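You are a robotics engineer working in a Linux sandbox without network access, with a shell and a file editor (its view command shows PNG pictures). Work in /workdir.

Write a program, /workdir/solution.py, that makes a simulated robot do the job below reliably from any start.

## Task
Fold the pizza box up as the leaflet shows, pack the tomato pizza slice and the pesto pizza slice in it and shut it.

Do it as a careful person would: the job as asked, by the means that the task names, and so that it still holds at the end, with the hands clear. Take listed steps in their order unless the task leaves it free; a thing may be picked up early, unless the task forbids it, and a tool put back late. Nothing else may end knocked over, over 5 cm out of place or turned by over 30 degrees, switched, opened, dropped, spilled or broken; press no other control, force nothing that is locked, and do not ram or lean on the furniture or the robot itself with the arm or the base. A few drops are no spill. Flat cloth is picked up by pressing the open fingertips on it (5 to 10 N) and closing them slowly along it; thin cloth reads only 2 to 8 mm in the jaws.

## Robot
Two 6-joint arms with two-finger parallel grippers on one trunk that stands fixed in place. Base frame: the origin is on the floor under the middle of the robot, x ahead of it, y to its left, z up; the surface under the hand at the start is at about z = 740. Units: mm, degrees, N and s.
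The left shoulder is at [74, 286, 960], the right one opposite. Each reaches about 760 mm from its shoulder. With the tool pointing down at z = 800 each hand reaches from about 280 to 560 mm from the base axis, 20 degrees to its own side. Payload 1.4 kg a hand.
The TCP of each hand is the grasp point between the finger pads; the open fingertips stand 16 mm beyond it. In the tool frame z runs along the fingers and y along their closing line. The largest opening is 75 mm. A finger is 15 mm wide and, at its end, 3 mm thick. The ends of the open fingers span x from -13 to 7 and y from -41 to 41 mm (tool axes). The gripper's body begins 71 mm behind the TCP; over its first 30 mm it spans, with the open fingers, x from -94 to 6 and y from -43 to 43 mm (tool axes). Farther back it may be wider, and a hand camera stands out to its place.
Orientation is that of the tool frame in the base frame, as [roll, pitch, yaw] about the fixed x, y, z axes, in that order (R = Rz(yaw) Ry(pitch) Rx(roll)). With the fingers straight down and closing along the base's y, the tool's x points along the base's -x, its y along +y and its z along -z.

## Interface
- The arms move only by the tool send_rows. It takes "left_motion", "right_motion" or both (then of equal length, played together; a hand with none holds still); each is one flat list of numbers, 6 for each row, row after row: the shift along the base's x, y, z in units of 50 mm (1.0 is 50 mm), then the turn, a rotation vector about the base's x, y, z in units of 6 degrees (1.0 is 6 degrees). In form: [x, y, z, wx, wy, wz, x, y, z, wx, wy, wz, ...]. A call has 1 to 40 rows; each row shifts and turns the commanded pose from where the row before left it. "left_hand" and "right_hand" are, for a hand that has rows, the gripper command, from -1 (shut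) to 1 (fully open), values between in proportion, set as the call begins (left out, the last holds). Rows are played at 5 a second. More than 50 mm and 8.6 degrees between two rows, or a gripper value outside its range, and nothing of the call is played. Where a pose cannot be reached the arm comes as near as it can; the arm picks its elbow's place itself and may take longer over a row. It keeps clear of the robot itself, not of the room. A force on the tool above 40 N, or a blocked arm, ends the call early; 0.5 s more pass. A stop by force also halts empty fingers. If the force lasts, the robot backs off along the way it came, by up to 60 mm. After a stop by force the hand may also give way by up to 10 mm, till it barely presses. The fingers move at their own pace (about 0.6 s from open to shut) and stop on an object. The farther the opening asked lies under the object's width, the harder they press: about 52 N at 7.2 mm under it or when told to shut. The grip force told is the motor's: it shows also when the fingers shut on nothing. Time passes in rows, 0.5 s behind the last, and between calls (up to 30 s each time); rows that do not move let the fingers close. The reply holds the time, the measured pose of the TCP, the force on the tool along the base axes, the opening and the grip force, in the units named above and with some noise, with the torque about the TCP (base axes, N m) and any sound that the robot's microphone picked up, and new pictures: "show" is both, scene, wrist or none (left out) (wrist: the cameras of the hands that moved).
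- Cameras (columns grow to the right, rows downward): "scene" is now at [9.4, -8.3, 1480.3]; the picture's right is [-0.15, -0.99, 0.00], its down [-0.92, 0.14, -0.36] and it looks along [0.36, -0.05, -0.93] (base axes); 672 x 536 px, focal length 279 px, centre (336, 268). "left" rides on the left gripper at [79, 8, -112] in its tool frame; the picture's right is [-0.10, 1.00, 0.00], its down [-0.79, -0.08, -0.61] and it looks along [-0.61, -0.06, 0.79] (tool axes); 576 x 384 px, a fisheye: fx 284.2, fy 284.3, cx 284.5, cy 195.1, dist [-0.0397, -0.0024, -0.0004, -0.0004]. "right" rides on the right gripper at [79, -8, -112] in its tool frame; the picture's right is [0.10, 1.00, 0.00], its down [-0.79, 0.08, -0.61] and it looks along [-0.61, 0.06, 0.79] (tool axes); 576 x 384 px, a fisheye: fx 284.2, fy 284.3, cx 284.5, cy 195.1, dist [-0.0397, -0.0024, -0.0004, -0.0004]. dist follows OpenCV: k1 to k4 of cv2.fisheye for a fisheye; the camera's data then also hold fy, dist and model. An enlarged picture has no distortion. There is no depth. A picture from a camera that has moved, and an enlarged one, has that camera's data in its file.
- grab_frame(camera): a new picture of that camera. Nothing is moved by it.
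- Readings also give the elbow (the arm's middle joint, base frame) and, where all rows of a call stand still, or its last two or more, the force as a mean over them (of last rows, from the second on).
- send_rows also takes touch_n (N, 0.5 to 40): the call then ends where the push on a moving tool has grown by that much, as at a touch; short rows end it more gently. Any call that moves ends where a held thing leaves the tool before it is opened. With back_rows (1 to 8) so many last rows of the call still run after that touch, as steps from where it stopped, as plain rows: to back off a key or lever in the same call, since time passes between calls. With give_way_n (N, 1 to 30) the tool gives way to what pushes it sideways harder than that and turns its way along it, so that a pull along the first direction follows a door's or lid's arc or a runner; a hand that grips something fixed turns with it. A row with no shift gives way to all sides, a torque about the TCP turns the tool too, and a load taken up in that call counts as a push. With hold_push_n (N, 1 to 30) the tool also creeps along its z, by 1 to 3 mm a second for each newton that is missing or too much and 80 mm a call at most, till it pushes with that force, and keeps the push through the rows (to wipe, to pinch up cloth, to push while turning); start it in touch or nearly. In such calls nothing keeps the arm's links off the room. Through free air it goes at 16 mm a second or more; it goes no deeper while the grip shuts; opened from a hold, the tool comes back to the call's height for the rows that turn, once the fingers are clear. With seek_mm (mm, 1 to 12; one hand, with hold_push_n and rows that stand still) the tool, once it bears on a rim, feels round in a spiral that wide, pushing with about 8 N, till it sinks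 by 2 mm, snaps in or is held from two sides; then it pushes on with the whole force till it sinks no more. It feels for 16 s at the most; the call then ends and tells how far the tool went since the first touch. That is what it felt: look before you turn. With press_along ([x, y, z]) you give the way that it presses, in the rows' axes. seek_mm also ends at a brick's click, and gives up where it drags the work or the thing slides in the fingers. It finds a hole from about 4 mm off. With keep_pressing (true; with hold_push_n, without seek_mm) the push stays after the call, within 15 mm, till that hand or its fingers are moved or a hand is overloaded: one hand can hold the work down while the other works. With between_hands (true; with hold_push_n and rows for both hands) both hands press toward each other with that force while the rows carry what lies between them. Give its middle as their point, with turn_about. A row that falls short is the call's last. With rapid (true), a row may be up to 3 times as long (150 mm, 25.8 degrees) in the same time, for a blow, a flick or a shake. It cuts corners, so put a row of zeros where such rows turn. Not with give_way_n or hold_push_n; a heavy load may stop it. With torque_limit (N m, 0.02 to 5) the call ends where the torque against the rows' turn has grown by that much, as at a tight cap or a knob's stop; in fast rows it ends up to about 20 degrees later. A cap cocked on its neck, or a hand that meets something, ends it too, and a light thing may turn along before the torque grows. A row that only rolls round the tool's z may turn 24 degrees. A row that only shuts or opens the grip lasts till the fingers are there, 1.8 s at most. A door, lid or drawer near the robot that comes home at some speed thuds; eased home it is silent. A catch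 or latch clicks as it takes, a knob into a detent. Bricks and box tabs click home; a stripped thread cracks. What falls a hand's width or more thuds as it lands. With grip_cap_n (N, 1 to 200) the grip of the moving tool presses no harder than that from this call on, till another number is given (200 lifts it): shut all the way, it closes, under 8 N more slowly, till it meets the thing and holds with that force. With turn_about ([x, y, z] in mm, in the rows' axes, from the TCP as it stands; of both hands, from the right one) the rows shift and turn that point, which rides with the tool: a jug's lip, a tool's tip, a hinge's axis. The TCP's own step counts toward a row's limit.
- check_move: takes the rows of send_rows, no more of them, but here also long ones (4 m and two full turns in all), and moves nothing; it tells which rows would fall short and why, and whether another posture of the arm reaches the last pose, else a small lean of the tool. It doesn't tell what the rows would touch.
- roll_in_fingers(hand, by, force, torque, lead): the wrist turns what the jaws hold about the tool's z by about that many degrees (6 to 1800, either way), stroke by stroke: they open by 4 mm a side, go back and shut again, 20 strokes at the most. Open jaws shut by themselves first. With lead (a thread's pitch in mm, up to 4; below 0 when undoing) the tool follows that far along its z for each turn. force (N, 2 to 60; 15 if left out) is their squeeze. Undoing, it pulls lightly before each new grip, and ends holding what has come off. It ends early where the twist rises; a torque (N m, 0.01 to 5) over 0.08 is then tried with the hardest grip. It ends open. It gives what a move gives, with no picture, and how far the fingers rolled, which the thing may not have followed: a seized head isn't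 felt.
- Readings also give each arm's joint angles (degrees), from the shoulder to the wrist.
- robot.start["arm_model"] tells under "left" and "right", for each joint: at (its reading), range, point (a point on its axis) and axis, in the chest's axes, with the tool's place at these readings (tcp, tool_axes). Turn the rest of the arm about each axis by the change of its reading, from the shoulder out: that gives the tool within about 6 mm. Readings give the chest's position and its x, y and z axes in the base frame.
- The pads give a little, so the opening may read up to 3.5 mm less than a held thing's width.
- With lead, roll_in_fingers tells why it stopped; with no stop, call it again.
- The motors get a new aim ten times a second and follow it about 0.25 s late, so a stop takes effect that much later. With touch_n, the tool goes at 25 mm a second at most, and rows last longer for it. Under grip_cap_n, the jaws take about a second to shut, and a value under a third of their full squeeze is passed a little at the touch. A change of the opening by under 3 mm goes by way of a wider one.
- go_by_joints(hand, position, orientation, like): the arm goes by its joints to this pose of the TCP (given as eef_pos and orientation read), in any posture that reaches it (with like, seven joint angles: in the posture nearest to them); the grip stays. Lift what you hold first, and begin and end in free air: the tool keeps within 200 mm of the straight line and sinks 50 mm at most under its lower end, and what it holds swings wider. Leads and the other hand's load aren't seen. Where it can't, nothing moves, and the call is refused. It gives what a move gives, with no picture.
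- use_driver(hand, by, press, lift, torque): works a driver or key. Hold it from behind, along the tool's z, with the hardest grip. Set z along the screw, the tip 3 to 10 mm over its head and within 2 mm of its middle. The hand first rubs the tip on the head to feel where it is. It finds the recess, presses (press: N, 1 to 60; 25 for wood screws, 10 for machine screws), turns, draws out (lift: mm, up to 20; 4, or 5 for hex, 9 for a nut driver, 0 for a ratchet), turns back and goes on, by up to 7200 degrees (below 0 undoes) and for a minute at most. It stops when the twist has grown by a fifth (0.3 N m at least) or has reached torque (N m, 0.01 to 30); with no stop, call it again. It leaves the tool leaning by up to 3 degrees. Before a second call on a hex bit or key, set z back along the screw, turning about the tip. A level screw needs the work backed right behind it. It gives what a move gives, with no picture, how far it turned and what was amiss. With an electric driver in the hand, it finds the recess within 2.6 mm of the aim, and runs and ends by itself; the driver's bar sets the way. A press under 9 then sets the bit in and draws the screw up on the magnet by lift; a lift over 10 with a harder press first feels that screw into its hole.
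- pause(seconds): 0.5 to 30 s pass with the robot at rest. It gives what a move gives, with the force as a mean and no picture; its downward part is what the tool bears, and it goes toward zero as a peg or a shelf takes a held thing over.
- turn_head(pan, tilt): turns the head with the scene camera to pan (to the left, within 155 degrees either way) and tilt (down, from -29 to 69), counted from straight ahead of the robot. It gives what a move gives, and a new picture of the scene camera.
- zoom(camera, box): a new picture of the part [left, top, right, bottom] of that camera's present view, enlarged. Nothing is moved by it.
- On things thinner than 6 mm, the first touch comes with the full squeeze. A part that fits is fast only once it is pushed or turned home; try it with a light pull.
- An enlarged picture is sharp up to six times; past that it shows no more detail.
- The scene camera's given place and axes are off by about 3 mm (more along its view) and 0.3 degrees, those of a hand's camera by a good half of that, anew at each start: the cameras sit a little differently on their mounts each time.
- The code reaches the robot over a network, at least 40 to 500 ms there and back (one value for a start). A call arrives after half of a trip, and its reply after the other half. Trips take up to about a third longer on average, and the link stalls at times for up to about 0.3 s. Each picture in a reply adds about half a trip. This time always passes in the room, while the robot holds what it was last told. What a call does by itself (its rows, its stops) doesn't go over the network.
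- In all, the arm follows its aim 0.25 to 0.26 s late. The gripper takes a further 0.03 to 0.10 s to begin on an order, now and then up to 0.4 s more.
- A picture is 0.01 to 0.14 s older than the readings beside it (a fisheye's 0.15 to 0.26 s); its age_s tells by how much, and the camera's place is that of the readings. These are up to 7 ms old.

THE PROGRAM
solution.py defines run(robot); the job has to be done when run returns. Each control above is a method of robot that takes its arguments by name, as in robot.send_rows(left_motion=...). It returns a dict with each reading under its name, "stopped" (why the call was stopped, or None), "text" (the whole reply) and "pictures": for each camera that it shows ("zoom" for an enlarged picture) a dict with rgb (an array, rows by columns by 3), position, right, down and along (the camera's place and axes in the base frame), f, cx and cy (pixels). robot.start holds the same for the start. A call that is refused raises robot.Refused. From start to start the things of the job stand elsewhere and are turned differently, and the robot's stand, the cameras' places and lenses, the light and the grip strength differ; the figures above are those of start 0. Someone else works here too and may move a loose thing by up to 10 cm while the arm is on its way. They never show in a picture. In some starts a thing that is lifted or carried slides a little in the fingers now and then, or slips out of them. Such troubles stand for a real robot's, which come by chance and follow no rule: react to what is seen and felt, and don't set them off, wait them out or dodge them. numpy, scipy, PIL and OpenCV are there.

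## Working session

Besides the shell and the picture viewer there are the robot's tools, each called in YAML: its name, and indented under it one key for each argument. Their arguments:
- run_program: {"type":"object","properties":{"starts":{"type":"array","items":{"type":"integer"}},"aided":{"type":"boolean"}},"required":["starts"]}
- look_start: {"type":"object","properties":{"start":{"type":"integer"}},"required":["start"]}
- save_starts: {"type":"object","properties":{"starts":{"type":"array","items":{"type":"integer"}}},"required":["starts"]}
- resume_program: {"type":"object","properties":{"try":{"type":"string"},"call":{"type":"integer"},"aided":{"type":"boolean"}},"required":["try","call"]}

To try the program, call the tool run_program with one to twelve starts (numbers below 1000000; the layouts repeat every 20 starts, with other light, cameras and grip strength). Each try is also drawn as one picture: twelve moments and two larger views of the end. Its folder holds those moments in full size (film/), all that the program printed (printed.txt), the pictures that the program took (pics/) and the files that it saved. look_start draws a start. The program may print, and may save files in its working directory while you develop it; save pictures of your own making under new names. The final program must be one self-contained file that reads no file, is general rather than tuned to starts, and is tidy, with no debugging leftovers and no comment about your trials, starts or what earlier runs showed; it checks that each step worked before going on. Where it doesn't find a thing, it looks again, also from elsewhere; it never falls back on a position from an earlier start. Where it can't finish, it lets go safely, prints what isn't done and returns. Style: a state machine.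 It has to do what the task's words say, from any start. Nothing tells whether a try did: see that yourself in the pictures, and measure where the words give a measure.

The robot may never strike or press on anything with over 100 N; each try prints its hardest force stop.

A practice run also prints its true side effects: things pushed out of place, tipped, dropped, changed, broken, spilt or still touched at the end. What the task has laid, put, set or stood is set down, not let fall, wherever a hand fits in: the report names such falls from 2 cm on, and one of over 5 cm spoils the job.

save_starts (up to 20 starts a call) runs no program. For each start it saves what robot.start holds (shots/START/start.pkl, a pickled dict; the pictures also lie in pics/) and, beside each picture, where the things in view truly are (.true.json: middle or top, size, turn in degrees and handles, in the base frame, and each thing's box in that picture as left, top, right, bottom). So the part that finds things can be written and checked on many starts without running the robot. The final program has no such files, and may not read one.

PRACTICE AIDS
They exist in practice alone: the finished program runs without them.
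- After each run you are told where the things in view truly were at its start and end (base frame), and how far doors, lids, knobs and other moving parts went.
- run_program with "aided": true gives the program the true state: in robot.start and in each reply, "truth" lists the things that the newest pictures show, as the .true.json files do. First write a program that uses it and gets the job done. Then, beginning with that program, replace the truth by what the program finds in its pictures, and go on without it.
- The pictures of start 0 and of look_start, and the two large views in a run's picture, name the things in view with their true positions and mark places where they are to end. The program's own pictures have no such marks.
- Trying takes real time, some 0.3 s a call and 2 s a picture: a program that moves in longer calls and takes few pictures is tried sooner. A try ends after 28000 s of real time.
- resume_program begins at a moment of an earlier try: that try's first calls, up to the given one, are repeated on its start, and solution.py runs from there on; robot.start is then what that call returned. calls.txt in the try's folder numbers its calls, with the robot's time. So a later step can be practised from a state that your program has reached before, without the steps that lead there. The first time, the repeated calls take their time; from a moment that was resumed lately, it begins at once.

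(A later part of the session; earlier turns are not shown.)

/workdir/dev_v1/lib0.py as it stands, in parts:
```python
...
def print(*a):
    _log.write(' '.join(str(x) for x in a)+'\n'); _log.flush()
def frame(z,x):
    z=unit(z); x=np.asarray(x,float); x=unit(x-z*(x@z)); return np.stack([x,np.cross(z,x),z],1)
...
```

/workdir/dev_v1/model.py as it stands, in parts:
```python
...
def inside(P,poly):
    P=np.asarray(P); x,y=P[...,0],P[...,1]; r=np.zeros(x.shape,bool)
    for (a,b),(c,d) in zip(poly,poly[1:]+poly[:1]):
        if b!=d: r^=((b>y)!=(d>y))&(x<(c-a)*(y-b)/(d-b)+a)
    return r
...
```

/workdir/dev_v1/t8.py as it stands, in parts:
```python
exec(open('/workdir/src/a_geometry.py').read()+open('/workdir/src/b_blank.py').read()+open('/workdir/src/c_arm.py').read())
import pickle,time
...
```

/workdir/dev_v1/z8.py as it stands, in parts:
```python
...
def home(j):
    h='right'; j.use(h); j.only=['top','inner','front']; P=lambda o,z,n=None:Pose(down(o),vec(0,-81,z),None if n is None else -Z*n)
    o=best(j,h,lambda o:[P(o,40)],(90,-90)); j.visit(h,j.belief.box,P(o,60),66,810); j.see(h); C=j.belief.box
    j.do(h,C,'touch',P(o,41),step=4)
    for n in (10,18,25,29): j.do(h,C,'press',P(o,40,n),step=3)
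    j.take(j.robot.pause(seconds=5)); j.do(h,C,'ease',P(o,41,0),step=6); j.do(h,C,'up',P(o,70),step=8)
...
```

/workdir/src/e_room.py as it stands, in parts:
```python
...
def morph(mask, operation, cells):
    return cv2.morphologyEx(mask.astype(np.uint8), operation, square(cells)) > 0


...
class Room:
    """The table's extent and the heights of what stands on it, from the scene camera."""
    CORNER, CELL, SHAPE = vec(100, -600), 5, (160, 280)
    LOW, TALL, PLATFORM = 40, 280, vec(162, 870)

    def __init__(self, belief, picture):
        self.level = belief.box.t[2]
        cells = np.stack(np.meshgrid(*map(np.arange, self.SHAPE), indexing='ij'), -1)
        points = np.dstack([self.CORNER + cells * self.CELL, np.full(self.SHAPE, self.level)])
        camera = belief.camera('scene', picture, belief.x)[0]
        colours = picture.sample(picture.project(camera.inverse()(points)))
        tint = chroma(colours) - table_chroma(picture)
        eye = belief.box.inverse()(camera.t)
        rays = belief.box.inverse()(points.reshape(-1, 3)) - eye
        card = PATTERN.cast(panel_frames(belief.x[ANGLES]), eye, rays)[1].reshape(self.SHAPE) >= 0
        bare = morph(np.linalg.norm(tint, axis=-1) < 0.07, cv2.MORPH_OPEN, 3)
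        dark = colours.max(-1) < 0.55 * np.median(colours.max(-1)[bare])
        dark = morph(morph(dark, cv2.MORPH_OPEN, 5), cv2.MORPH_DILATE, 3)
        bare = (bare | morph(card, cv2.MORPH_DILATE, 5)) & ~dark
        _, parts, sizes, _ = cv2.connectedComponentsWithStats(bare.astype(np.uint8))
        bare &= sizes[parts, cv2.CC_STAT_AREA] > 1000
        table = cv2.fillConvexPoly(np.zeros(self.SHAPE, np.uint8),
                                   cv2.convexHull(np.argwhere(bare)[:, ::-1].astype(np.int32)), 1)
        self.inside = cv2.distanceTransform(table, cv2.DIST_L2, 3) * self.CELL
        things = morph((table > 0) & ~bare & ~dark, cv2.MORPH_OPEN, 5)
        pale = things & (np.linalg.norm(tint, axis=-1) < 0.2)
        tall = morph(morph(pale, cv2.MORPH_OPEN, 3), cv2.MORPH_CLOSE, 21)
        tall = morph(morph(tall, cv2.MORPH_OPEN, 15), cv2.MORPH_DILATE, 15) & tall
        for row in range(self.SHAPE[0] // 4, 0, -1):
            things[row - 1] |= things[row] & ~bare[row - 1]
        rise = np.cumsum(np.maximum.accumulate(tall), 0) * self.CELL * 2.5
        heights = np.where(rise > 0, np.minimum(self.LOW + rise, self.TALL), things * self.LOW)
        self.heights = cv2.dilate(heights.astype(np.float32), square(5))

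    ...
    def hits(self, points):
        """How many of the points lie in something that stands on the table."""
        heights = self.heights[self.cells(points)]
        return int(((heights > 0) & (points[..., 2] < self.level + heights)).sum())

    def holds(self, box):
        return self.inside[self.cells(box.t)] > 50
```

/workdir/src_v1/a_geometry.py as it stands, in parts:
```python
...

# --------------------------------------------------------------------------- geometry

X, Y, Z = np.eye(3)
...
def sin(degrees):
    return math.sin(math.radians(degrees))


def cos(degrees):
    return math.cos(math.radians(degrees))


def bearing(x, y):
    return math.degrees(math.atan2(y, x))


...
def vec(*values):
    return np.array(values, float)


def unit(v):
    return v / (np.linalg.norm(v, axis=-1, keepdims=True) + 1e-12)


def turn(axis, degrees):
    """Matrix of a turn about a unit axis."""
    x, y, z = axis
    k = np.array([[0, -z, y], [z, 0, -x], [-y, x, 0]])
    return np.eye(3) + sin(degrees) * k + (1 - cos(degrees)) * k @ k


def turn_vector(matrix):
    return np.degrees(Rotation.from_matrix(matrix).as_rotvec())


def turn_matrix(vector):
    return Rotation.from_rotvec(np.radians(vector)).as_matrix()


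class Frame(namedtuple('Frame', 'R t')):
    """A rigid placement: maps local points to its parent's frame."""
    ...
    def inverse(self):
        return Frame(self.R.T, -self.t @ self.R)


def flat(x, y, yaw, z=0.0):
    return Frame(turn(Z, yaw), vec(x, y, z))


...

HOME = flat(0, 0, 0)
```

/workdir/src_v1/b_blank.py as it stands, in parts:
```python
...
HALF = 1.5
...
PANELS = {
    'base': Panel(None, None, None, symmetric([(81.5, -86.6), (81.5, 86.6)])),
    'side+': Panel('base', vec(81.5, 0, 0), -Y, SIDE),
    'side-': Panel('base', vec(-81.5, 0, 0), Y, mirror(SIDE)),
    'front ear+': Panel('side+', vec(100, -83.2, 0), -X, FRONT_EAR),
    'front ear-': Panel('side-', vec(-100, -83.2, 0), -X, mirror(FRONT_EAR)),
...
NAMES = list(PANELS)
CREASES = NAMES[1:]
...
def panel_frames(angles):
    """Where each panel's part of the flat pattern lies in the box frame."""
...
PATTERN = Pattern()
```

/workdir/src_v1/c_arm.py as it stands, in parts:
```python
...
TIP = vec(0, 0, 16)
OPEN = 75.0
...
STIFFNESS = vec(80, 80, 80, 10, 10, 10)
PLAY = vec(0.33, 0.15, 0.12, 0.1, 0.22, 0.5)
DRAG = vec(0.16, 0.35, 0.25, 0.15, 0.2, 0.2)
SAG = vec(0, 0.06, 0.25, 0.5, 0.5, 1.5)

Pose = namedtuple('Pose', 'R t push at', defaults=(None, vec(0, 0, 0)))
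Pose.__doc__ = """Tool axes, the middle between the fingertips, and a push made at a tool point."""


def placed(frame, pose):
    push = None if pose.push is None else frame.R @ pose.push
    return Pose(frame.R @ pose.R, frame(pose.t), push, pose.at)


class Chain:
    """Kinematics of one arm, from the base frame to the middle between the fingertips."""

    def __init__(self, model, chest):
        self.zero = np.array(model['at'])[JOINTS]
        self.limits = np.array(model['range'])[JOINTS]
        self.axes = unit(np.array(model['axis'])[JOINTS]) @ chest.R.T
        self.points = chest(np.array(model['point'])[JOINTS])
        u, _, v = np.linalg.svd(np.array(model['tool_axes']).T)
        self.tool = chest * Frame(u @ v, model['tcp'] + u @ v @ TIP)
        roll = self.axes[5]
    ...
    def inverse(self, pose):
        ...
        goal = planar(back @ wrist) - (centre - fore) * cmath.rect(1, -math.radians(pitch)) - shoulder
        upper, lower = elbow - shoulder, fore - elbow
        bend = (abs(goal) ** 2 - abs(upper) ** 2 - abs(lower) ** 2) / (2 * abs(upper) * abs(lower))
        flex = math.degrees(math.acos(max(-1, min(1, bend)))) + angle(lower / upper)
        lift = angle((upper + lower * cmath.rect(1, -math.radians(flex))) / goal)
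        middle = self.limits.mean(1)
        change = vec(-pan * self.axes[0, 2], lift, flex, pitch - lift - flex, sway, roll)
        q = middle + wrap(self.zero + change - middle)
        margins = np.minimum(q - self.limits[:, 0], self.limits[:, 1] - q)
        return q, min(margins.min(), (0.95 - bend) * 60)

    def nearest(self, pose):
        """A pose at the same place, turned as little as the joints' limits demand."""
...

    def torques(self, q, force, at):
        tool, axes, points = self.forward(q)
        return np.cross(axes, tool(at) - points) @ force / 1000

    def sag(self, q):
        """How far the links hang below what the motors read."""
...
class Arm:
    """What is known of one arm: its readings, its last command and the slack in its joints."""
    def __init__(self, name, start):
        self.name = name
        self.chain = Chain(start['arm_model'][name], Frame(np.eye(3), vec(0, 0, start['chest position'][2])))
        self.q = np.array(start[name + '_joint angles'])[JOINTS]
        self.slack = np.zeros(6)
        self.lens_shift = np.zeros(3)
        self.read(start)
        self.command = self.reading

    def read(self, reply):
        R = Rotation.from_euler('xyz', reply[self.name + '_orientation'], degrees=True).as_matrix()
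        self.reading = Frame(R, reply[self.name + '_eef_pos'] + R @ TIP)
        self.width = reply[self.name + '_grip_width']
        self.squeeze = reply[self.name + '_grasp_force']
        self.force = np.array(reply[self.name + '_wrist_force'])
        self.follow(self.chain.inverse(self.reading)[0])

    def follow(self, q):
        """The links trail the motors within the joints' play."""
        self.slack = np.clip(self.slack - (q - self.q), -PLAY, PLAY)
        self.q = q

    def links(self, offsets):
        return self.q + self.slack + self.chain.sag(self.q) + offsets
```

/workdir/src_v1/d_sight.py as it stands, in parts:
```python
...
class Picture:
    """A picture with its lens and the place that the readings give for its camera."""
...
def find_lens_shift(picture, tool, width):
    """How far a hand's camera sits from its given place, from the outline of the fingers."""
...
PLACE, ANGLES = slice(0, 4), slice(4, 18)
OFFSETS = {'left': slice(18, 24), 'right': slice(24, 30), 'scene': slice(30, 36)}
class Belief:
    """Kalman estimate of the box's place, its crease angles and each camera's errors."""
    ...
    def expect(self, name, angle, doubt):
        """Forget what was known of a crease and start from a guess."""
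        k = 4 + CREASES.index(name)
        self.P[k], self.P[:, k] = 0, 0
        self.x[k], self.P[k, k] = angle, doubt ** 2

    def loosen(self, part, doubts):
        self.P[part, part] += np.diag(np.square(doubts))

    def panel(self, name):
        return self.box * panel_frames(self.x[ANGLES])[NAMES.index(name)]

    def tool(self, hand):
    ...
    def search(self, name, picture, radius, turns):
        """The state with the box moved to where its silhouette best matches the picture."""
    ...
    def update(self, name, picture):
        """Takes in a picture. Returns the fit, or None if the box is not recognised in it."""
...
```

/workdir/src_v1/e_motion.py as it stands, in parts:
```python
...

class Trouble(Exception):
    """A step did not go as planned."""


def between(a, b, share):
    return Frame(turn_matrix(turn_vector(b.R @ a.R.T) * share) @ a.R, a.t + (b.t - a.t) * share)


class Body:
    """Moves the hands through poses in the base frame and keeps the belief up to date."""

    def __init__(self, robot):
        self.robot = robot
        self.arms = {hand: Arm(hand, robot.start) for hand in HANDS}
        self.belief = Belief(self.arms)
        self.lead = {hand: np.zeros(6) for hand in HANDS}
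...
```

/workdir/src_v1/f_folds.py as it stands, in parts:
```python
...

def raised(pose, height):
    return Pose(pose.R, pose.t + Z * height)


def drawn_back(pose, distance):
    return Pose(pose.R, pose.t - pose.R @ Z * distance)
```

View /tmp/a.png

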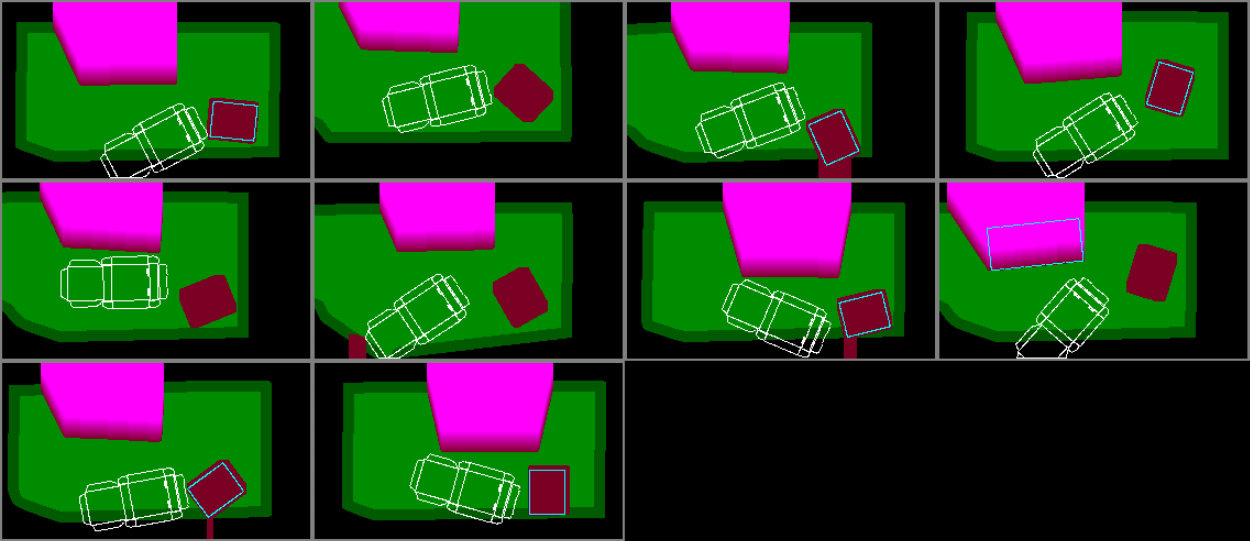

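```bash
cd /workdir; python3 - <<'E'
s=open('src/e_room.py').read()
a=s.index("        bare = (bare | morph(card"); b=s.index("        things = morph(")
s=s[:a]+'''        _, parts, sizes, _ = cv2.connectedComponentsWithStats(bare.astype(np.uint8))
        bare &= sizes[parts, cv2.CC_STAT_AREA] > 1000
        table = cv2.fillConvexPoly(np.zeros(self.SHAPE, np.uint8),
                                   cv2.convexHull(np.argwhere(bare)[:, ::-1].astype(np.int32)), 1)
        self.inside = cv2.distanceTransform(table, cv2.DIST_L2, 3) * self.CELL
        bare |= morph(card, cv2.MORPH_DILATE, 5)
'''+s[b:]
s=s.replace("    LOW, TALL, PLATFORM = 40, 280, vec(162, 870)\n","    LOW, TALL = 40, 280\n")
open('src/e_room.py','w').write(s)

s=open('src/a_geometry.py').read()
s=s.replace('''# --------------------------------------------------------------------------- geometry
''','''
class Trouble(Exception):
    """A step did not go as planned."""


# --------------------------------------------------------------------------- geometry
''')
s=s.replace('''HOME = flat(0, 0, 0)
''','''def between(a, b, share):
    return Frame(turn_matrix(turn_vector(b.R @ a.R.T) * share) @ a.R, a.t + (b.t - a.t) * share)


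def apart(a, b):
    """Distance between two places on the table, with 2 mm for each degree."""
    return math.hypot(*(a.t - b.t)[:2], 2 * bearing(*(a.R.T @ b.R)[:2, 0]))


HOME = flat(0, 0, 0)
''')
open('src/a_geometry.py','w').write(s)

s=open('src/c_arm.py').read()
s=s.replace('''

class Chain:''','''

def raised(pose, height):
    return Pose(pose.R, pose.t + Z * height)


def drawn_back(pose, distance):
    return Pose(pose.R, pose.t - pose.R @ Z * distance)


def down(yaw, lean=0):
    """Tool axes with the fingers down, closing along y at yaw 0, the wrist leaning toward +y."""
    return turn(-X, lean) @ turn(Z, yaw) @ np.diag([-1.0, 1, -1])


class Chain:''')
s=s.replace('''        margins = np.minimum(q - self.limits[:, 0], self.limits[:, 1] - q)
        return q, min(margins.min(), (0.95 - bend) * 60)
''','''        return q, min(self.margin(q), (0.95 - bend) * 60)

    def margin(self, q):
        return np.minimum(q - self.limits[:, 0], self.limits[:, 1] - q).min()
''')
s=s.replace('''    def torques(self, q, force, at):
        tool, axes, points = self.forward(q)
        return np.cross(axes, tool(at) - points) @ force / 1000
''','''    def give(self, q, pose):
        """How far the joints trail their command under a pose's push, and the tool with them."""
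        tool, axes, points = self.forward(q)
        angles = np.degrees(np.cross(axes, tool(pose.at) - points) @ pose.push / 1000 / STIFFNESS)
        return angles, np.linalg.norm(self.forward(q + angles)[0](-TIP) - tool(-TIP))
''')
s=s.replace('''SAG = vec(0, 0.06, 0.25, 0.5, 0.5, 1.5)
''','''SAG = vec(0, 0.06, 0.25, 0.5, 0.5, 1.5)
MOST_GIVE = 130
HAND = np.array([(x, side * y, z) for side in (-1, 1) for x, y, z in (
    (0, 41, 0), (-25, 45, -25), (6, 43, -87), (-45, 43, -87), (-94, 43, -87), (-94, 43, -117),
    (95, 22, -112), (95, 22, -150), (0, 40, -182), (-85, 40, -182))], float)
''')
s=s.replace('''        self.lens_shift = np.zeros(3)
''','''        self.lead, self.trim, self.aimed = np.zeros(6), np.zeros(6), self.q
        self.lens_shift = np.zeros(3)
''')
s=s.replace('''        self.force = np.array(reply[self.name + '_wrist_force'])
''','')
s+='''
    def command_for(self, pose, offsets):
        """The command that brings the true tool to a pose, through slack, drag and softness."""
        q, margin = self.chain.inverse(pose)
        if margin < 0:
            raise Trouble('a pose of the %s hand is out of reach' % self.name)
        q = q - offsets - self.chain.sag(q) + self.trim
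        if pose.push is None:
            extra = self.lead = np.clip(self.lead + 4 * (q - self.aimed), -PLAY - DRAG, PLAY + DRAG)
        else:
            extra, distance = self.chain.give(q, pose)
            extra, self.lead = extra * min(1, MOST_GIVE / (distance + 1e-9)), np.zeros(6)
        self.aimed = q
        return self.chain.forward(np.clip(q + extra, *(self.chain.limits + (1, -1)).T))[0]

    def pushing(self):
        """The force that the fingertips exert, from how far the joints trail their command."""
        tool, axes, points = self.chain.forward(self.q)
        weight = 1 / (DRAG * STIFFNESS)
        levers = np.cross(axes, tool.t - points) / 1000
        torques = np.radians(self.chain.inverse(self.command)[0] - self.q) * STIFFNESS
        return np.linalg.lstsq(levers * weight[:, None], torques * weight, rcond=None)[0]
'''
open('src/c_arm.py','w').write(s)

s=open('src/d_sight.py').read()
s=s.replace('''    def panel(self, name):
        return self.box * panel_frames(self.x[ANGLES])[NAMES.index(name)]
''','''    def unsettle(self, names, doubt):
        self.loosen(ANGLES, [doubt * (name in names) for name in CREASES])

    def panel(self, name):
        return panel_frames(self.x[ANGLES])[NAMES.index(name)]

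    def edges(self):
        """Points along the panels' edges, in the box frame."""
        R, t = (np.array(part)[PATTERN.owner] for part in zip(*panel_frames(self.x[ANGLES])))
        return np.einsum('nij,nj->ni', R, PATTERN.points) + t
''')
open('src/d_sight.py','w').write(s)
E
cat > src/f_motion.py <<'E'
# --------------------------------------------------------------------------- moving

PARKED = {'left': Pose(down(35), vec(230, 500, 960)), 'right': Pose(down(-35), vec(230, -500, 960))}


class Body:
    """Moves the hands through poses and keeps the belief up to date."""

    def __init__(self, robot):
        self.robot = robot
        self.arms = {hand: Arm(hand, robot.start) for hand in HANDS}
        self.belief = Belief(self.arms)
        self.room = None
        self.heard = ''
        for hand, arm in self.arms.items():
            arm.lens_shift = find_lens_shift(Picture(robot.start['pictures'][hand]), arm.reading, arm.width)

    def take(self, reply):
        for hand, arm in self.arms.items():
            before = arm.q
            arm.read(reply)
            moved = np.abs(arm.q - before)
            drift = min(0.07, 0.02 * moved.max()) + 0.003 * moved
            self.belief.loosen(OFFSETS[hand], drift * vec(1, 1, 1, 2, 2, 2))
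        self.heard += ' '.join(re.findall(r'heard:.*', reply['text']))
        return reply

    def pause(self, seconds):
        if seconds:
            self.take(self.robot.pause(seconds=seconds))

    def rows(self, hand, commands, step, angle):
        rows, last = [], self.arms[hand].command
        for goal in commands:
            count = max(1, math.ceil(np.linalg.norm(goal(-TIP) - last(-TIP)) / step),
                        math.ceil(np.linalg.norm(turn_vector(goal.R @ last.R.T)) / angle))
            rows += [between(last, goal, (i + 1) / count) for i in range(count)]
            last = goal
        return rows or [last]

    def send(self, plans, count, options):
        for hand, plan in plans.items():
            arm, rows = self.arms[hand], []
            for i in range(count):
                goal = plan[min(i, len(plan) - 1)]
                rows += [*(goal(-TIP) - arm.command(-TIP)) / 50, *turn_vector(goal.R @ arm.command.R.T) / 6]
                arm.command = goal
                if i < len(plan) - 1:
                    arm.follow(arm.chain.inverse(goal)[0])
            options[hand + '_motion'] = [float(v) for v in rows]
        return self.take(self.robot.send_rows(**options))

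    def move(self, step=20, angle=6, still=0, widths=None, cap=None, show=None, **ways):
        """Plays each hand's list of poses in the base frame; widths are set as the move begins."""
        plans = {hand: [self.arms[hand].command_for(pose, self.belief.x[OFFSETS[hand]]) for pose in poses]
                 for hand, poses in ways.items()}
        options = {hand + '_hand': max(-1.0, min(1.0, float(2 * width / OPEN - 1)))
                   for hand, width in (widths or {}).items()}
        if cap:
            options['grip_cap_n'] = cap
        for _ in range(20):
            plans = {hand: self.rows(hand, plan, step + 0.01, angle + 0.01) for hand, plan in plans.items()}
            count = max(map(len, plans.values())) + still
            played = min(count, 40)
            reply = self.send(plans, played, dict(options, show=show) if show and played == count else options)
            options = {}
            if reply['stopped']:
                for hand, arm in self.arms.items():
                    plans.setdefault(hand, [arm.command])
                    arm.command = arm.reading
                if 'left the tool' not in reply['stopped']:
                    raise Trouble('the arm stopped: %s' % reply['stopped'])
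                played = int(re.search(r'\d+', reply['stopped']).group()) - 1
            elif 'out of reach' in reply['text']:
                for hand in plans:
                    self.arms[hand].command = self.arms[hand].reading
                raise Trouble('the arm fell short of a pose')
            elif played == count:
                return reply
            plans = {hand: plan[played:] or plan[-1:] for hand, plan in plans.items()}
        raise Trouble('a move keeps being stopped')

    def do(self, hand, site, *poses, width=None, **options):
        """Moves one hand through poses given in a site's frame."""
        return self.move(widths=None if width is None else {hand: width},
                         **{hand: [placed(site, pose) for pose in poses]}, **options)

    def reach(self, site, tries=3, **ways):
        """Moves to poses, and then trims off what the joints' friction has left undone."""
        ways = {hand: [placed(site, pose._replace(push=0 * Z) if pose.push is None else pose) for pose in poses]
                for hand, poses in ways.items()}
        for attempt in range(tries):
            self.move(step=6, angle=3, **ways)
            ways = {hand: poses[-1:] for hand, poses in ways.items()}
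            misses = {hand: np.linalg.norm(pose.t - self.belief.tool(hand).t) for hand, (pose,) in ways.items()}
            if max(misses.values()) < 1.5 or attempt == tries - 1:
                return
            for hand, (pose,) in ways.items():
                arm = self.arms[hand]
                miss = arm.chain.inverse(pose)[0] - arm.links(self.belief.x[OFFSETS[hand]])
                arm.trim = arm.trim + np.clip(miss, -2, 2) * (misses[hand] > 1)

    def here(self, hand, site=HOME):
        return Pose(*(site.inverse() * self.belief.tool(hand)))

    def lift_off(self, hand, height=55):
        self.arms[hand].trim = np.zeros(6)
        here, chain = self.here(hand), self.arms[hand].chain
        self.do(hand, HOME, chain.nearest(raised(here, 4)), chain.nearest(raised(here, height)), step=12)

    def route(self, hand, goal, floor):
        """Poses from here to a goal, by the joints, over a floor and clear of tall things."""
        chain = self.arms[hand].chain

        def cleared(pose):
            pose = chain.nearest(Pose(pose.R, pose.t + Z * max(0, floor - pose.t[2])))
            while self.room and pose.t[0] > 280 and self.room.hits(Frame(pose.R, pose.t)(HAND)):
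                pose = chain.nearest(Pose(pose.R, pose.t - 10 * X + 2 * Z))
            return pose

        ends = [cleared(self.belief.tool(hand)), cleared(goal)]
        first, last = (chain.inverse(p)[0] for p in ends)
        count = math.ceil(np.abs(last - first).max() / 8)
        way = [chain.forward(first + (last - first) * (i + 1) / count)[0] for i in range(count - 1)]
        return [pose for pose in [ends[0], *map(cleared, way), ends[1]] if chain.inverse(pose)[1] > 0] + [goal]

    def floor(self):
        """A height for the fingertips that clears the box."""
        return self.belief.box.t[2] + max(60, self.belief.edges()[:, 2].max() + 30)

    def park(self, *hands):
        for hand in hands:
            if np.linalg.norm(self.here(hand).t - PARKED[hand].t) > 60:
                self.move(step=45, angle=8, **{hand: self.route(hand, PARKED[hand], max(860, self.floor()))})

    def look(self, hand, reply=None):
        reply = reply or self.move(show='wrist', **{hand: []})
        picture = Picture(reply['pictures'][hand])
        if self.belief.update(hand, picture) is None:
            raise Trouble('the %s camera does not show the box as expected' % hand)
        return picture

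    def approach(self, hand, pose, width, floor=None):
        """Brings a hand to a pose in the box frame and looks whether the box is still there."""
        box = self.belief.box
        way = self.route(hand, placed(box, pose), floor or self.floor())
        self.look(hand, self.do(hand, HOME, *way, width=width, cap=200, step=40, angle=8, still=2, show='wrist'))
        if apart(box, self.belief.box) > 45:
            raise Trouble('the box has been moved')

E
cat > src/g_places.py <<'E'
# --------------------------------------------------------------------------- placing the box for a step

HANDY = (345, 100, 0)
SPOTS = sorted((flat(HANDY[0] + x, HANDY[1] + y, HANDY[2] + yaw) for x in range(-75, 121, 15)
                for y in range(-100, 201, 20) for yaw in range(-40, 41, 10)), key=lambda f: apart(f, flat(*HANDY)))
GOOD, FAIR = 7, 3
PLATFORM_FRONT, PLATFORM_TOP = 160, 870


class Planner(Body):
    """Picks the hand and its posture for a step, and moves the box to where the step is easy.

    A role maps each option, a tuple that begins with a hand, to its poses in the box frame.
    Options are listed from the most to the least liked.
    """

    def ease(self, hand, pose):
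        """Room to spare at a pose, in degrees of joint travel or the like of it."""
        chain = self.arms[hand].chain
        q, ease = chain.inverse(pose)
        if ease < 0:
            return ease
        points = Frame(pose.R, pose.t)(HAND)
        ease = min(ease, 30) if not self.room.hits(points) else -5
        if pose.push is not None:
            angles, distance = chain.give(q, pose)
            ease = min(ease, chain.margin(q + angles), (MOST_GIVE + 25 - distance) / 5)
            points = np.r_[points, chain.forward(q + angles)[0](HAND)]
        return min(ease, np.maximum(points[:, 0] - PLATFORM_FRONT, points[:, 2] - PLATFORM_TOP).min())

    def choose(self, box, role, least=-99):
        """The most liked option that is easy with the box at a place, or else the easiest."""
        best = least, None
        for option, poses in role.items():
            ease = GOOD
            for pose in poses:
                ease = min(ease, self.ease(option[0], placed(box, pose)))
                if ease <= best[0]:
                    break
            else:
                best = ease, option
            if best[0] >= GOOD:
                break
        return best

    def best_spot(self, roles):
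        box, edges = self.belief.box, self.belief.edges()[::4]
        touching, best = self.room.hits(box(edges)), (-3, box)
        for spot in SPOTS:
            spot = Frame(spot.R, spot.t + Z * box.t[2])
            if not self.room.holds(spot) or self.room.hits(spot(edges)):
                continue
            ease = GOOD
            for role in roles:
                if ease > best[0]:
                    ease = min(ease, self.choose(spot, role, best[0])[0])
            if ease > best[0] and all(self.room.hits(between(box, spot, share)(edges)) <= touching
                                      for share in (0.2, 0.4, 0.6, 0.8)):
                best = ease, spot
            if best[0] >= GOOD:
                break
        return best

    def arrange(self, *roles, leeway=50):
        """Moves the box if need be, parks the idle hand and returns an option for each role."""
        for attempt in range(5):
            ease, spot = self.best_spot(roles)
            eases, options = zip(*(self.choose(self.belief.box, role) for role in roles))
            if min(eases) >= max(0, min(FAIR, ease - 1)) and (apart(self.belief.box, spot) < leeway or attempt > 1):
                self.park(*set(HANDS) - {option[0] for option in options})
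                return options if len(roles) > 1 else options[0]
            if ease < 0:
                break
            self.shift_box(spot)
        raise Trouble('no place is found for the box where the hands reach')

    def shift_box(self, goal):
        """Slides the box, held by a side wall or, if none stands, by pressing on its floor."""
        walls = [sign for sign, name in ((-1, 'side-'), (1, 'side+')) if self.belief.angle(name) > 70]
        if walls:
            grips = {(hand, x, yaw, lean): Pose(down(yaw, lean), vec(81.5 * x, -25, 25))
                     for lean in (0, 15, -15) for hand in HANDS for x in walls for yaw in (90, -90)}
        else:
            grips = {(hand, yaw, lean): Pose(down(yaw, lean), vec(0, 30, 3 + 6 * abs(sin(lean))))
                     for lean in (0, 15, -15) for hand in HANDS for yaw in (90, -90)}
            grips.update({(hand, yaw): Pose(down(yaw), vec(0, 30, 3)) for hand in HANDS for yaw in (0, 180)})
        box = self.belief.box
        for share in (1, 0.6, 0.3):
            end = between(box, goal, share)
            ease, option = self.choose(box, {option: [raised(pose, 50), pose, placed(box.inverse() * end, pose)]
                                             for option, pose in grips.items()})
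            if ease >= FAIR:
                break
        if ease < 0:
            raise Trouble('the box is out of reach')
        hand, pose = option[0], grips[option]
        self.park(*set(HANDS) - {hand})
        self.approach(hand, raised(pose, 50), 28 if walls else OPEN)
        (self.carry if walls else self.drag)(hand, pose, self.belief.box, end)
        self.lift_off(hand)
        self.belief.x[:3] = *end.t[:2], self.belief.x[2] + bearing(*(self.belief.box.R.T @ end.R)[:2, 0])
        self.belief.loosen(PLACE, [12, 12, 4, 0])
        self.look(hand)

    def carry(self, hand, pose, box, end):
        self.do(hand, box, raised(pose, 25), pose, step=12)
        self.do(hand, box, pose, width=0, still=2)
        self.do(hand, HOME, *(placed(between(box, end, share), pose) for share in (0.25, 0.5, 0.75, 1)),
                step=10, angle=3)
        self.do(hand, end, pose, width=26, still=1)

    def drag(self, hand, pose, box, end, press=10):
        self.do(hand, box, raised(pose, 20), raised(pose, -1), pose._replace(push=-Z * press), step=12)
        goal = placed(end, pose)
        push = unit(goal.t - box(pose.t)) * press * 0.45 - Z * press
        self.do(hand, HOME, *(placed(between(box, end, share), pose)._replace(push=push)
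                              for share in (0.2, 0.4, 0.6, 0.8, 1)), step=8, angle=2)
        aim = goal.t
        for _ in range(3):
            miss = (goal.t - self.here(hand).t) * (1, 1, 0)
            if np.linalg.norm(miss) < 5:
                break
            aim = aim + miss
            self.do(hand, HOME, Pose(goal.R, aim, push), step=8)
        self.do(hand, HOME, self.here(hand)._replace(push=-Z * press))

E
cat > src/h_folds.py <<'E'
# --------------------------------------------------------------------------- folding

LENGTH = {'side': 36.5, 'wing': 29.0, 'flap': 28.6, 'top': 40.3}
STROKE_PRESS, STROKE_PULL, STROKE_ROLL = 22, 3.5, 24
ROLL_IN = [(70, 1, -35, 0), (64, 14, -35, 0), (56, 30, -35, 0), (44, 44, -35, 0), (28, 54, -35, 36),
           (12, 59, -35, 36), (-3, 60, -35, 36), (-14, 57, -30, 36), (-22, 51, -20, 36),
           (-26, 44, -10, 36), (-27, 35, 0, 36), (-26, 26, 0, 36), (-24, 18, 0, 36)]


class Grasp(namedtuple('Grasp', 'hand flip pitch')):
    """Hand poses with the jaws across a crease.

    In a crease's frame the origin is on the hinge, +x points to the panel that is folded and
    +z up. A positive roll leans the hand the way the panel folds.
    """

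    def axes(self, roll):
        return turn(-Y, roll) @ turn(X, self.pitch) @ down(-90 * self.flip)

    def at(self, x, z, roll, width, push=None):
        """The inner fingertip at a point."""
        heel = 6 * abs(sin(self.pitch))
        return Pose(self.axes(roll), vec(x + width / 2 * cos(roll), 0, z + heel + width / 2 * sin(roll)), push)

    def astride(self, x, width, roll, height=0.0, push=None, share=1.0):
        """The inner fingertip over the card, or pushing on it with a share of the push."""
        pose = self.at(x, HALF + height + 3 * sin(max(roll, 0)), roll, width, push)
        return pose._replace(at=-self.flip * Y * width / 2 * share)


def grasps(hands, *pitches):
    return [Grasp(hand, flip, pitch) for pitch in (0, *pitches) for hand in hands for flip in (1, -1)]


def outer_face(radius, angle):
    """A point on the underside of a folded panel, from the top of the card at its hinge."""
    return vec(radius * cos(angle) + HALF * sin(angle), radius * sin(angle) - HALF * cos(angle) - HALF)


def stance(length, angle):
    """The inner fingertip's place and the roll at which open jaws just span a panel's edge."""
    edge = outer_face(length, angle)
    depth = min(20, edge[1] + 3)
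    inner = max(-50, edge[0] - math.sqrt(70 ** 2 + depth ** 2 - edge[1] ** 2))
    way = edge - (inner, 0)
    roll = bearing(*way) - math.degrees(math.asin(depth / np.linalg.norm(way)))
    return inner, roll - 0.5 if angle < 15 else max(roll, 0)


class Folder(Planner):
    """Makes the folds."""

    def crease(self, name, along=0):
        """A crease's frame in the box frame."""
        panel = PANELS[name]
        axes = np.array([np.cross(Z, panel.axis), -panel.axis, Z]).T
        return self.belief.panel(panel.parent) * Frame(axes, panel.hinge - panel.axis * along)

    def tilt(self, name):
        """How far a panel's free edge has come up."""
        return self.belief.angle(name) + (name == 'top') * 0.83 * self.belief.angle('inner')

    def fold(self, name, wanted, least, goal=None, hold=0):
        """Strokes a panel until it stays up; card springs back, so it is bent on to a goal."""
        for count in range(12):
            angle = self.tilt(name)
            if angle >= least:
                return
            bent = self.stroke(name, goal, hold, (0, 12, -12)[count % 3] * (angle < 10))
            if bent and angle > wanted - 25:
                goal = min(170, goal + min(12, (wanted - self.tilt(name)) / 0.6))
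        raise Trouble('the %s does not stay up' % name)

    def stroke(self, name, goal, hold, along):
        """One finger holds the card down inside the crease, the other draws the panel's edge up."""
        length = LENGTH[name.strip('+-')]
        inner, roll = stance(length, self.tilt(name))
        push = vec(-STROKE_PULL, 0, -STROKE_PRESS)
        grasp = self.arrange({g: [placed(self.crease(name, along), pose) for pose in (
            g.astride(inner, 40, STROKE_ROLL, 0, push, 1.4), g.astride(inner, OPEN, roll, 0, push),
            g.astride(inner, OPEN, roll, 45))] for g in grasps(HANDS, -10, 10)})
        hand = grasp.hand
        self.approach(hand, placed(self.crease(name, along), grasp.astride(inner, OPEN, roll, 45)), OPEN)
        inner, roll = stance(length, self.tilt(name))
        self.look(hand, self.do(hand, self.belief.box * self.crease(name, along),
                                grasp.astride(inner, OPEN, roll, 8), step=12, still=2, show='wrist'))
        site, angle = self.belief.box * self.crease(name, along), self.tilt(name)
        try:
            bent = self.draw_up(grasp, site, length, angle, goal, hold)
        except Trouble:
            bent = False
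            self.do(hand, HOME, self.here(hand), width=self.arms[hand].width + 15, cap=200)
        here = self.here(hand, site)
        self.do(hand, site, raised(here, 4), raised(here, 14), step=12)
        reply = self.do(hand, site, grasp.astride(inner, OPEN, roll, 45), width=OPEN, step=12, still=2, show='wrist')
        self.belief.loosen(PLACE, [10, 10, 3, 0])
        self.belief.unsettle([child for child in CREASES if PANELS[child].parent == name], 8)
        if name == 'top':
            self.belief.unsettle([name], 5)
        else:
            self.belief.expect(name, max(angle, 0.6 * (goal - 15)) if bent else angle + 12, 16)
        self.look(hand, reply)
        return bent

    def draw_up(self, grasp, site, length, angle, goal, hold):
        """The stroke itself. Returns whether it has bent the panel on to the goal."""
        hand, arm = grasp.hand, self.arms[grasp.hand]
        inner, roll = stance(length, angle)
        low, first, trim = angle < 15, angle < 10 or not goal, np.zeros(3)

        def pressing(width, press, share, pull=STROKE_PULL):
            push = vec(-pull, 0, -STROKE_PRESS * press) + trim * press
            return grasp.astride(inner, width, roll, 0, push, share)

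        self.do(hand, site, grasp.astride(inner, OPEN, roll, -1), pressing(OPEN, 0.7, 0.6 if low else 1, 0), step=5)
        self.do(hand, site, pressing(71, 0.85, 0.7 if low else 1, STROKE_PULL / 2), width=58, cap=5, still=2, step=5)
        if angle < 4:
            inner = max(inner, (site.inverse() * self.belief.tool(hand))(-grasp.flip * Y * arm.width / 2)[0])
        pose = pressing(arm.width, 0.9, 0.85 if low else 1)
        self.do(hand, site, pose, step=6)
        trim = np.clip((pose.push - site.R.T @ arm.pushing()) * (1, 0, 1), -4, 4)
        end = outer_face(0.78 * length, goal or 0) - (inner, 0)
        self.do(hand, site, pressing(arm.width, 1, 0.9 if low else 1), still=2, step=5,
                width=length + 4 if first else np.linalg.norm(end), cap=15 if angle < 10 else 13.5)
        for roll in (9, 19) if first else (14, STROKE_ROLL):
            self.do(hand, site, pressing(arm.width - 1, 1, 1.4), angle=3, step=8)
            if first and arm.squeeze < 3:
                break
        bent = not first and arm.width < 1 - inner * cos(roll) + 2 * sin(roll)
        if bent:
            self.do(hand, site, pressing(arm.width - 2, 1, 1.2), cap=22, angle=3, step=4, still=2)
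            roll = min(STROKE_ROLL, bearing(*end))
            self.do(hand, site, pressing(np.linalg.norm(end), 0.8, 0.7, STROKE_PULL / 2), angle=3, step=4, still=1)
            self.pause(hold)
        self.do(hand, site, pressing(arm.width, 0.5, 1, 0), step=8)
        width = min(OPEN, arm.width + 25)
        self.do(hand, site, pressing(width, 0.2, 1, 0), width=width, cap=200, step=6)
        return bent

    def fold_ear(self, name):
        """Pinches an ear from above and turns it well past square about its upright crease."""
        side, end = (1 if name[-1] == '+' else -1), (1 if name.startswith('back') else -1)
        corner, goal = flat(81.5 * side, 83.2 * end, 90 * end), 150

        def at(yaw, angle, z=24, out=0, push=None):
            return placed(corner * flat(0, 0, angle * side * end), Pose(down(yaw), vec(31, -out * side * end, z), push))

        angle = self.belief.angle(name)
        hand, yaw = self.arrange({(hand, yaw): [at(yaw, a) for a in np.linspace(goal, angle, 6)] + [at(yaw, angle, 60)]
                                  for hand in HANDS for yaw in (0, 180)})
        self.approach(hand, at(yaw, angle, 58), 36)
        box, angle, out = self.belief.box, self.belief.angle(name), 26 * cos(self.belief.angle('side' + name[-1]))
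        self.do(hand, box, at(yaw, angle, 48, out), at(yaw, angle, 24, out), step=12)
        self.do(hand, box, at(yaw, angle), width=0, still=2)
        self.do(hand, box, *(at(yaw, a, push=-Z * 5) for a in np.linspace(angle, goal, 20)[1:]), angle=8.5)
        self.pause(15)
        self.do(hand, box, *(at(yaw, a, push=-Z * 2) for a in np.linspace(goal, 100, 7)[1:]), angle=8.5)
        self.do(hand, HOME, self.here(hand), width=24)
        self.lift_off(hand, 50)
        self.belief.loosen(PLACE, [10, 10, 3, 0])
        self.belief.expect(name, 87, 16)
        self.look(hand)
        if self.belief.angle(name) < 60:
            raise Trouble('the %s does not stay in' % name)
        self.belief.expect(name, 87, 3)

    def roll_front(self):
        """Sweeps the front wall up, rolls its top over the ears and squeezes the inner wall in."""
        middle, crease = flat(0, 35, -90, HALF), self.crease('front')
        holder, grasp = self.arrange(
            {g: [placed(middle, g.astride(0, 0, 20, 0, -Z * 20)), placed(middle, g.astride(0, 0, 20, 70))]
             for g in grasps(['left'], -10, 10)},
            {g: [placed(crease, g.at(*point)) for point in [(-26, 1, 0, 28), (92, 2, -35, 0)] + ROLL_IN[::3]]
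             for g in grasps(['right'], -10, 10, -20, 20)}, leeway=30)
        self.park('right')
        self.approach('left', placed(middle, holder.astride(0, 0, 20, 70)), 0)
        self.do('left', self.belief.box * middle, holder.astride(0, 0, 20, -1), holder.astride(0, 0, 20, 0, -Z * 20))
        self.approach('right', placed(crease, grasp.at(92, 45, -35, 0)), 0)
        site, arm = self.belief.box * crease, self.arms['right']
        self.do('right', site, grasp.at(88, 2, -35, 0), grasp.at(72, 1, -35, 0), step=8)
        for point in ROLL_IN:
            push = site.R.T @ arm.pushing() * (1, 0, 1)
            push *= min(1, 14 / np.linalg.norm(push))
            self.do('right', site, grasp.at(*point, push), width=point[3], step=6, angle=4)
        self.do('right', site, grasp.at(-26, 15, 0, 28, -Z * 5), width=28, still=1, step=4)
        self.do('right', site, grasp.at(-26, 1.5, 0, 28, -Z * 8), step=3)
        self.do('right', site, grasp.at(-26, 4, 0, 28, 0 * Z), step=3)
        self.do('right', site, grasp.at(-8, 4, 0, 10, -Z), width=0, still=4, step=3)
        thickness = arm.width
        self.do('right', site, grasp.at(-8, 4, 0, 10, -Z), cap=6, still=3)
        self.do('right', site, grasp.at(-8, 1.5, 0, 10, -Z * 12), step=2, still=1)
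        self.do('right', site, grasp.at(-10, 4, 0, 16, -Z), width=18, cap=200, still=1)
        self.do('right', HOME, self.here('right'), width=30)
        self.lift_off('right', 60)
        self.lift_off('left', 70)
        if not 4 < thickness < 12:
            raise Trouble('the front wall has not rolled in')
        for name, angle in (('front', 90), ('top', 78), ('inner', 100)):
            self.belief.expect(name, angle, 3)
        self.belief.loosen(PLACE, [4, 4, 1, 0])
        self.look('right')

    def press_front(self):
        """Presses on the front wall's top until its tabs click into the slots."""
        def at(yaw, lean, z, press=None):
            return Pose(down(yaw, lean), vec(0, -81, z), None if press is None else -Z * press)

        hand, *way = self.arrange({(hand, yaw, lean): [at(yaw, lean, 40, 18), at(yaw, lean, 65)]
                                   for lean in (0, -10, 10) for hand in HANDS[::-1] for yaw in (90, -90)})
        self.approach(hand, at(*way, 65), 66)
        box = self.belief.box
        self.do(hand, box, at(*way, 52), step=8)
        self.reach(box, tries=2, **{hand: [at(*way, 44)]})
        for press in (10, 18, 24):
            self.do(hand, box, at(*way, 40, press), step=3)
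            if press > 10 and self.heard.count('click') > 1:
                break
        self.do(hand, box, at(*way, 41, 0), step=6)
        self.lift_off(hand, 30)
        if self.heard.count('click') < 2:
            raise Trouble('the tabs have not clicked home')
        for name in ('front', 'top', 'inner'):
            self.belief.expect(name, 90, 1)

E
cat > src/i_lid.py <<'E'
# --------------------------------------------------------------------------- the lid

LID = 163.2


def on_lid(back, lid, along, depth):
    """A point along the lid from its crease, and some depth toward its inside."""
    return vec(0, 86.6 + 37.1 * cos(back) + along * cos(back + lid) - depth * sin(back + lid),
               HALF + 37.1 * sin(back) + along * sin(back + lid) + depth * cos(back + lid))


def behind_edge(back, gap=0):
    """Open jaws with the front finger behind the far edge of the lid, still flat with the back wall."""
    axes, forward = down(0, 12), vec(0, -cos(12), sin(12))
    return Pose(axes, on_lid(back, 0, LID, -HALF) + axes @ Z * 25 - forward * (7 + gap + OPEN / 2))


def on_top(back, lid, along, press=2):
    """Open jaws with the front fingertip on the outside of the lid."""
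    slope, axes, forward = 180 - back - lid, down(0, 22), vec(0, -cos(22), sin(22))
    tip = on_lid(back, lid, along, -HALF - 3 * max(0, sin(slope - 22)))
    return Pose(axes, tip - forward * OPEN / 2, vec(0, -sin(slope), -cos(slope)) * press, axes.T @ forward * OPEN / 2)


def over_back(y, z, lean, press=None):
    """Open jaws with the rear fingertip behind the back wall and the front one on the lid."""
    axes, forward = down(0, lean), vec(0, -cos(lean), sin(lean))
    return Pose(axes, vec(0, y, z) + forward * OPEN / 2, None if press is None else -Z * press,
                axes.T @ forward * OPEN / 2)


def before_front(y, z, lean=-20, press=None):
    return Pose(down(0, lean), vec(0, y, z), None if press is None else -Z * press)


class Closer(Folder):
    """Raises the back wall and shuts the lid."""

    def raise_back(self):
        """One hand holds the floor down; the other swings the lid up by its wing."""
        def holding(yaw, z, press=None):
            return Pose(down(yaw, -30), vec(25, 4, 3 + z), None if press is None else -Z * press)

        def pinching(back, depth=14):
            lid = min(5, 0.6 * back) if back > 45 else 0.1 * back
            return Pose(down(-90, 20 - 0.24 * (back + lid)), on_lid(back, lid, 122, depth) - 75.5 * X)

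        start = max(0, self.belief.angle('back'))
        (_, yaw), _ = self.arrange({('right', yaw): [holding(yaw, 0, 17), holding(yaw, 55)] for yaw in (0, 180)},
                                   {('left',): [pinching(back) for back in (0, 45, 88)]}, leeway=25)
        self.park('left')
        self.approach('right', holding(yaw, 55), 0)
        self.do('right', self.belief.box, holding(yaw, -1), step=10)
        self.do('right', self.belief.box, holding(yaw, 0, 17), step=6)
        self.approach('left', pinching(start, 55), 30)
        box, start = self.belief.box, max(0, self.belief.angle('back'))
        self.do('left', box, pinching(start, 40), pinching(start), step=10)
        self.do('left', box, pinching(start), width=0, still=2)
        self.do('left', box, *map(pinching, np.linspace(start, 88, 17)), cap=12, step=12, angle=4)
        self.pause(15)
        self.do('left', box, *map(pinching, (80, 70, 60, 53)), step=12, angle=4)
        here = self.here('left')
        self.do('left', HOME, here, width=30, cap=200)
        reply = self.do('left', HOME, drawn_back(here, 70), still=2, show='wrist')
        self.belief.expect('back', 37, 16)
        self.belief.unsettle(['lid', 'wing-'], 5)
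        self.belief.loosen(PLACE, [5, 5, 2, 0])
        self.lift_off('right', 70)
        self.look('left', reply) if False else self.look('right')
        if self.belief.angle('back') < 25:
            raise Trouble('the back wall does not stay up')

    def lower_lid(self):
        """The left hand swings the lid down against the right one, which stands before the box."""
        back, lid = self.belief.angle('back'), self.belief.angle('lid')
        fresh = lid < 25
        start = behind_edge(back, 22) if fresh else placed(flat(0, 30, 0), on_top(back, lid, 80))._replace(push=None)
        self.arrange({('right',): [before_front(-91, HALF, -30, 12), before_front(-110, 50, -30),
                                   before_front(-72, 48)]},
                     {('left',): [over_back(88, 22, 20, 18), over_back(97, 21, 28), on_top(90, 2, 130),
                                  raised(start, 75), start]}, leeway=25)
        self.park('left')
        self.approach('right', before_front(-110, 55, -30), 0, self.belief.box.t[2] + 70)
        self.do('right', self.belief.box, before_front(-102, 7, -30), before_front(-91, 0.5, -30), step=10)
        self.do('right', self.belief.box, before_front(-91, HALF, -30, 12), step=6)
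        self.approach('left', raised(start, 75), OPEN, self.floor() + 20)
        box = self.belief.box
        self.do('left', box, start, step=15)
        if fresh:
            self.do('left', box, *map(behind_edge, np.linspace(back, 75, 5)), step=12, angle=3)
            way = [(90, 2, 130), (90, 10, 90)] + [(90, angle, 64) for angle in (20, 30, 40, 50, 60, 70, 76)]
        else:
            way = np.linspace((back, lid, 80), (90, 76, 64), 7)
        self.do('left', box, *(on_top(*point) for point in way), step=10, angle=3)

    def tuck_flap(self):
        """The right hand pushes the flap in behind the front wall as the left presses the lid home."""
        box = self.belief.box
        self.reach(box, left=[over_back(97, 21, 28)])
        self.reach(box, left=[over_back(89, 21, 28)])
        self.do('right', box, before_front(-100, 6), before_front(-110, 30), before_front(-110, 52), step=8)
        self.reach(box, right=[before_front(-100, 52)])
        self.reach(box, left=[over_back(88, 21, 28)], right=[before_front(-85, 48), before_front(-72, 48)])
        for lean, press in ((23, 6), (20, 12), (20, 18)):
            self.reach(box, 1, left=[over_back(88, 22, lean, press)], right=[before_front(-73, 45)])
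        self.reach(box, 1, left=[over_back(88, 22, 18, 10)], right=[before_front(-90, 48), before_front(-110, 70)])
        self.reach(box, 1, left=[over_back(88, 22, 13, 8)])
        self.pause(20)
        self.lift_off('right', 40)
        self.arms['left'].trim = np.zeros(6)
        clear = placed(flat(0, 8, 0, 4), self.here('left', box))
        self.do('left', box, clear, step=3)
        self.do('left', box, raised(clear, 20), step=5)
        self.do('left', box, placed(flat(0, 40, 0, 50), clear), placed(flat(0, 100, 0, 110), clear))

E
sed -i "s/        self.look('left', reply) if False else self.look('right')/        self.look('left')/; s/        reply = self.do('left', HOME, drawn_back(here, 70), still=2, show='wrist')/        self.do('left', HOME, drawn_back(here, 70))/" src/i_lid.py
python3 - <<'E'
import numpy as np
exec(open('/workdir/src/a_geometry.py').read()+open('/workdir/src/b_blank.py').read()+open('/workdir/src/c_arm.py').read())
for f in (1,-1): print(np.round(down(-90*f)-np.array([f*Y,f*X,-Z]).T,3).any())
for f,y in ((1,180),(-1,0)): print(np.round(down(y)-np.array([f*X,-f*Y,-Z]).T,3).any())
E
```

```text
False
False
False
False
```

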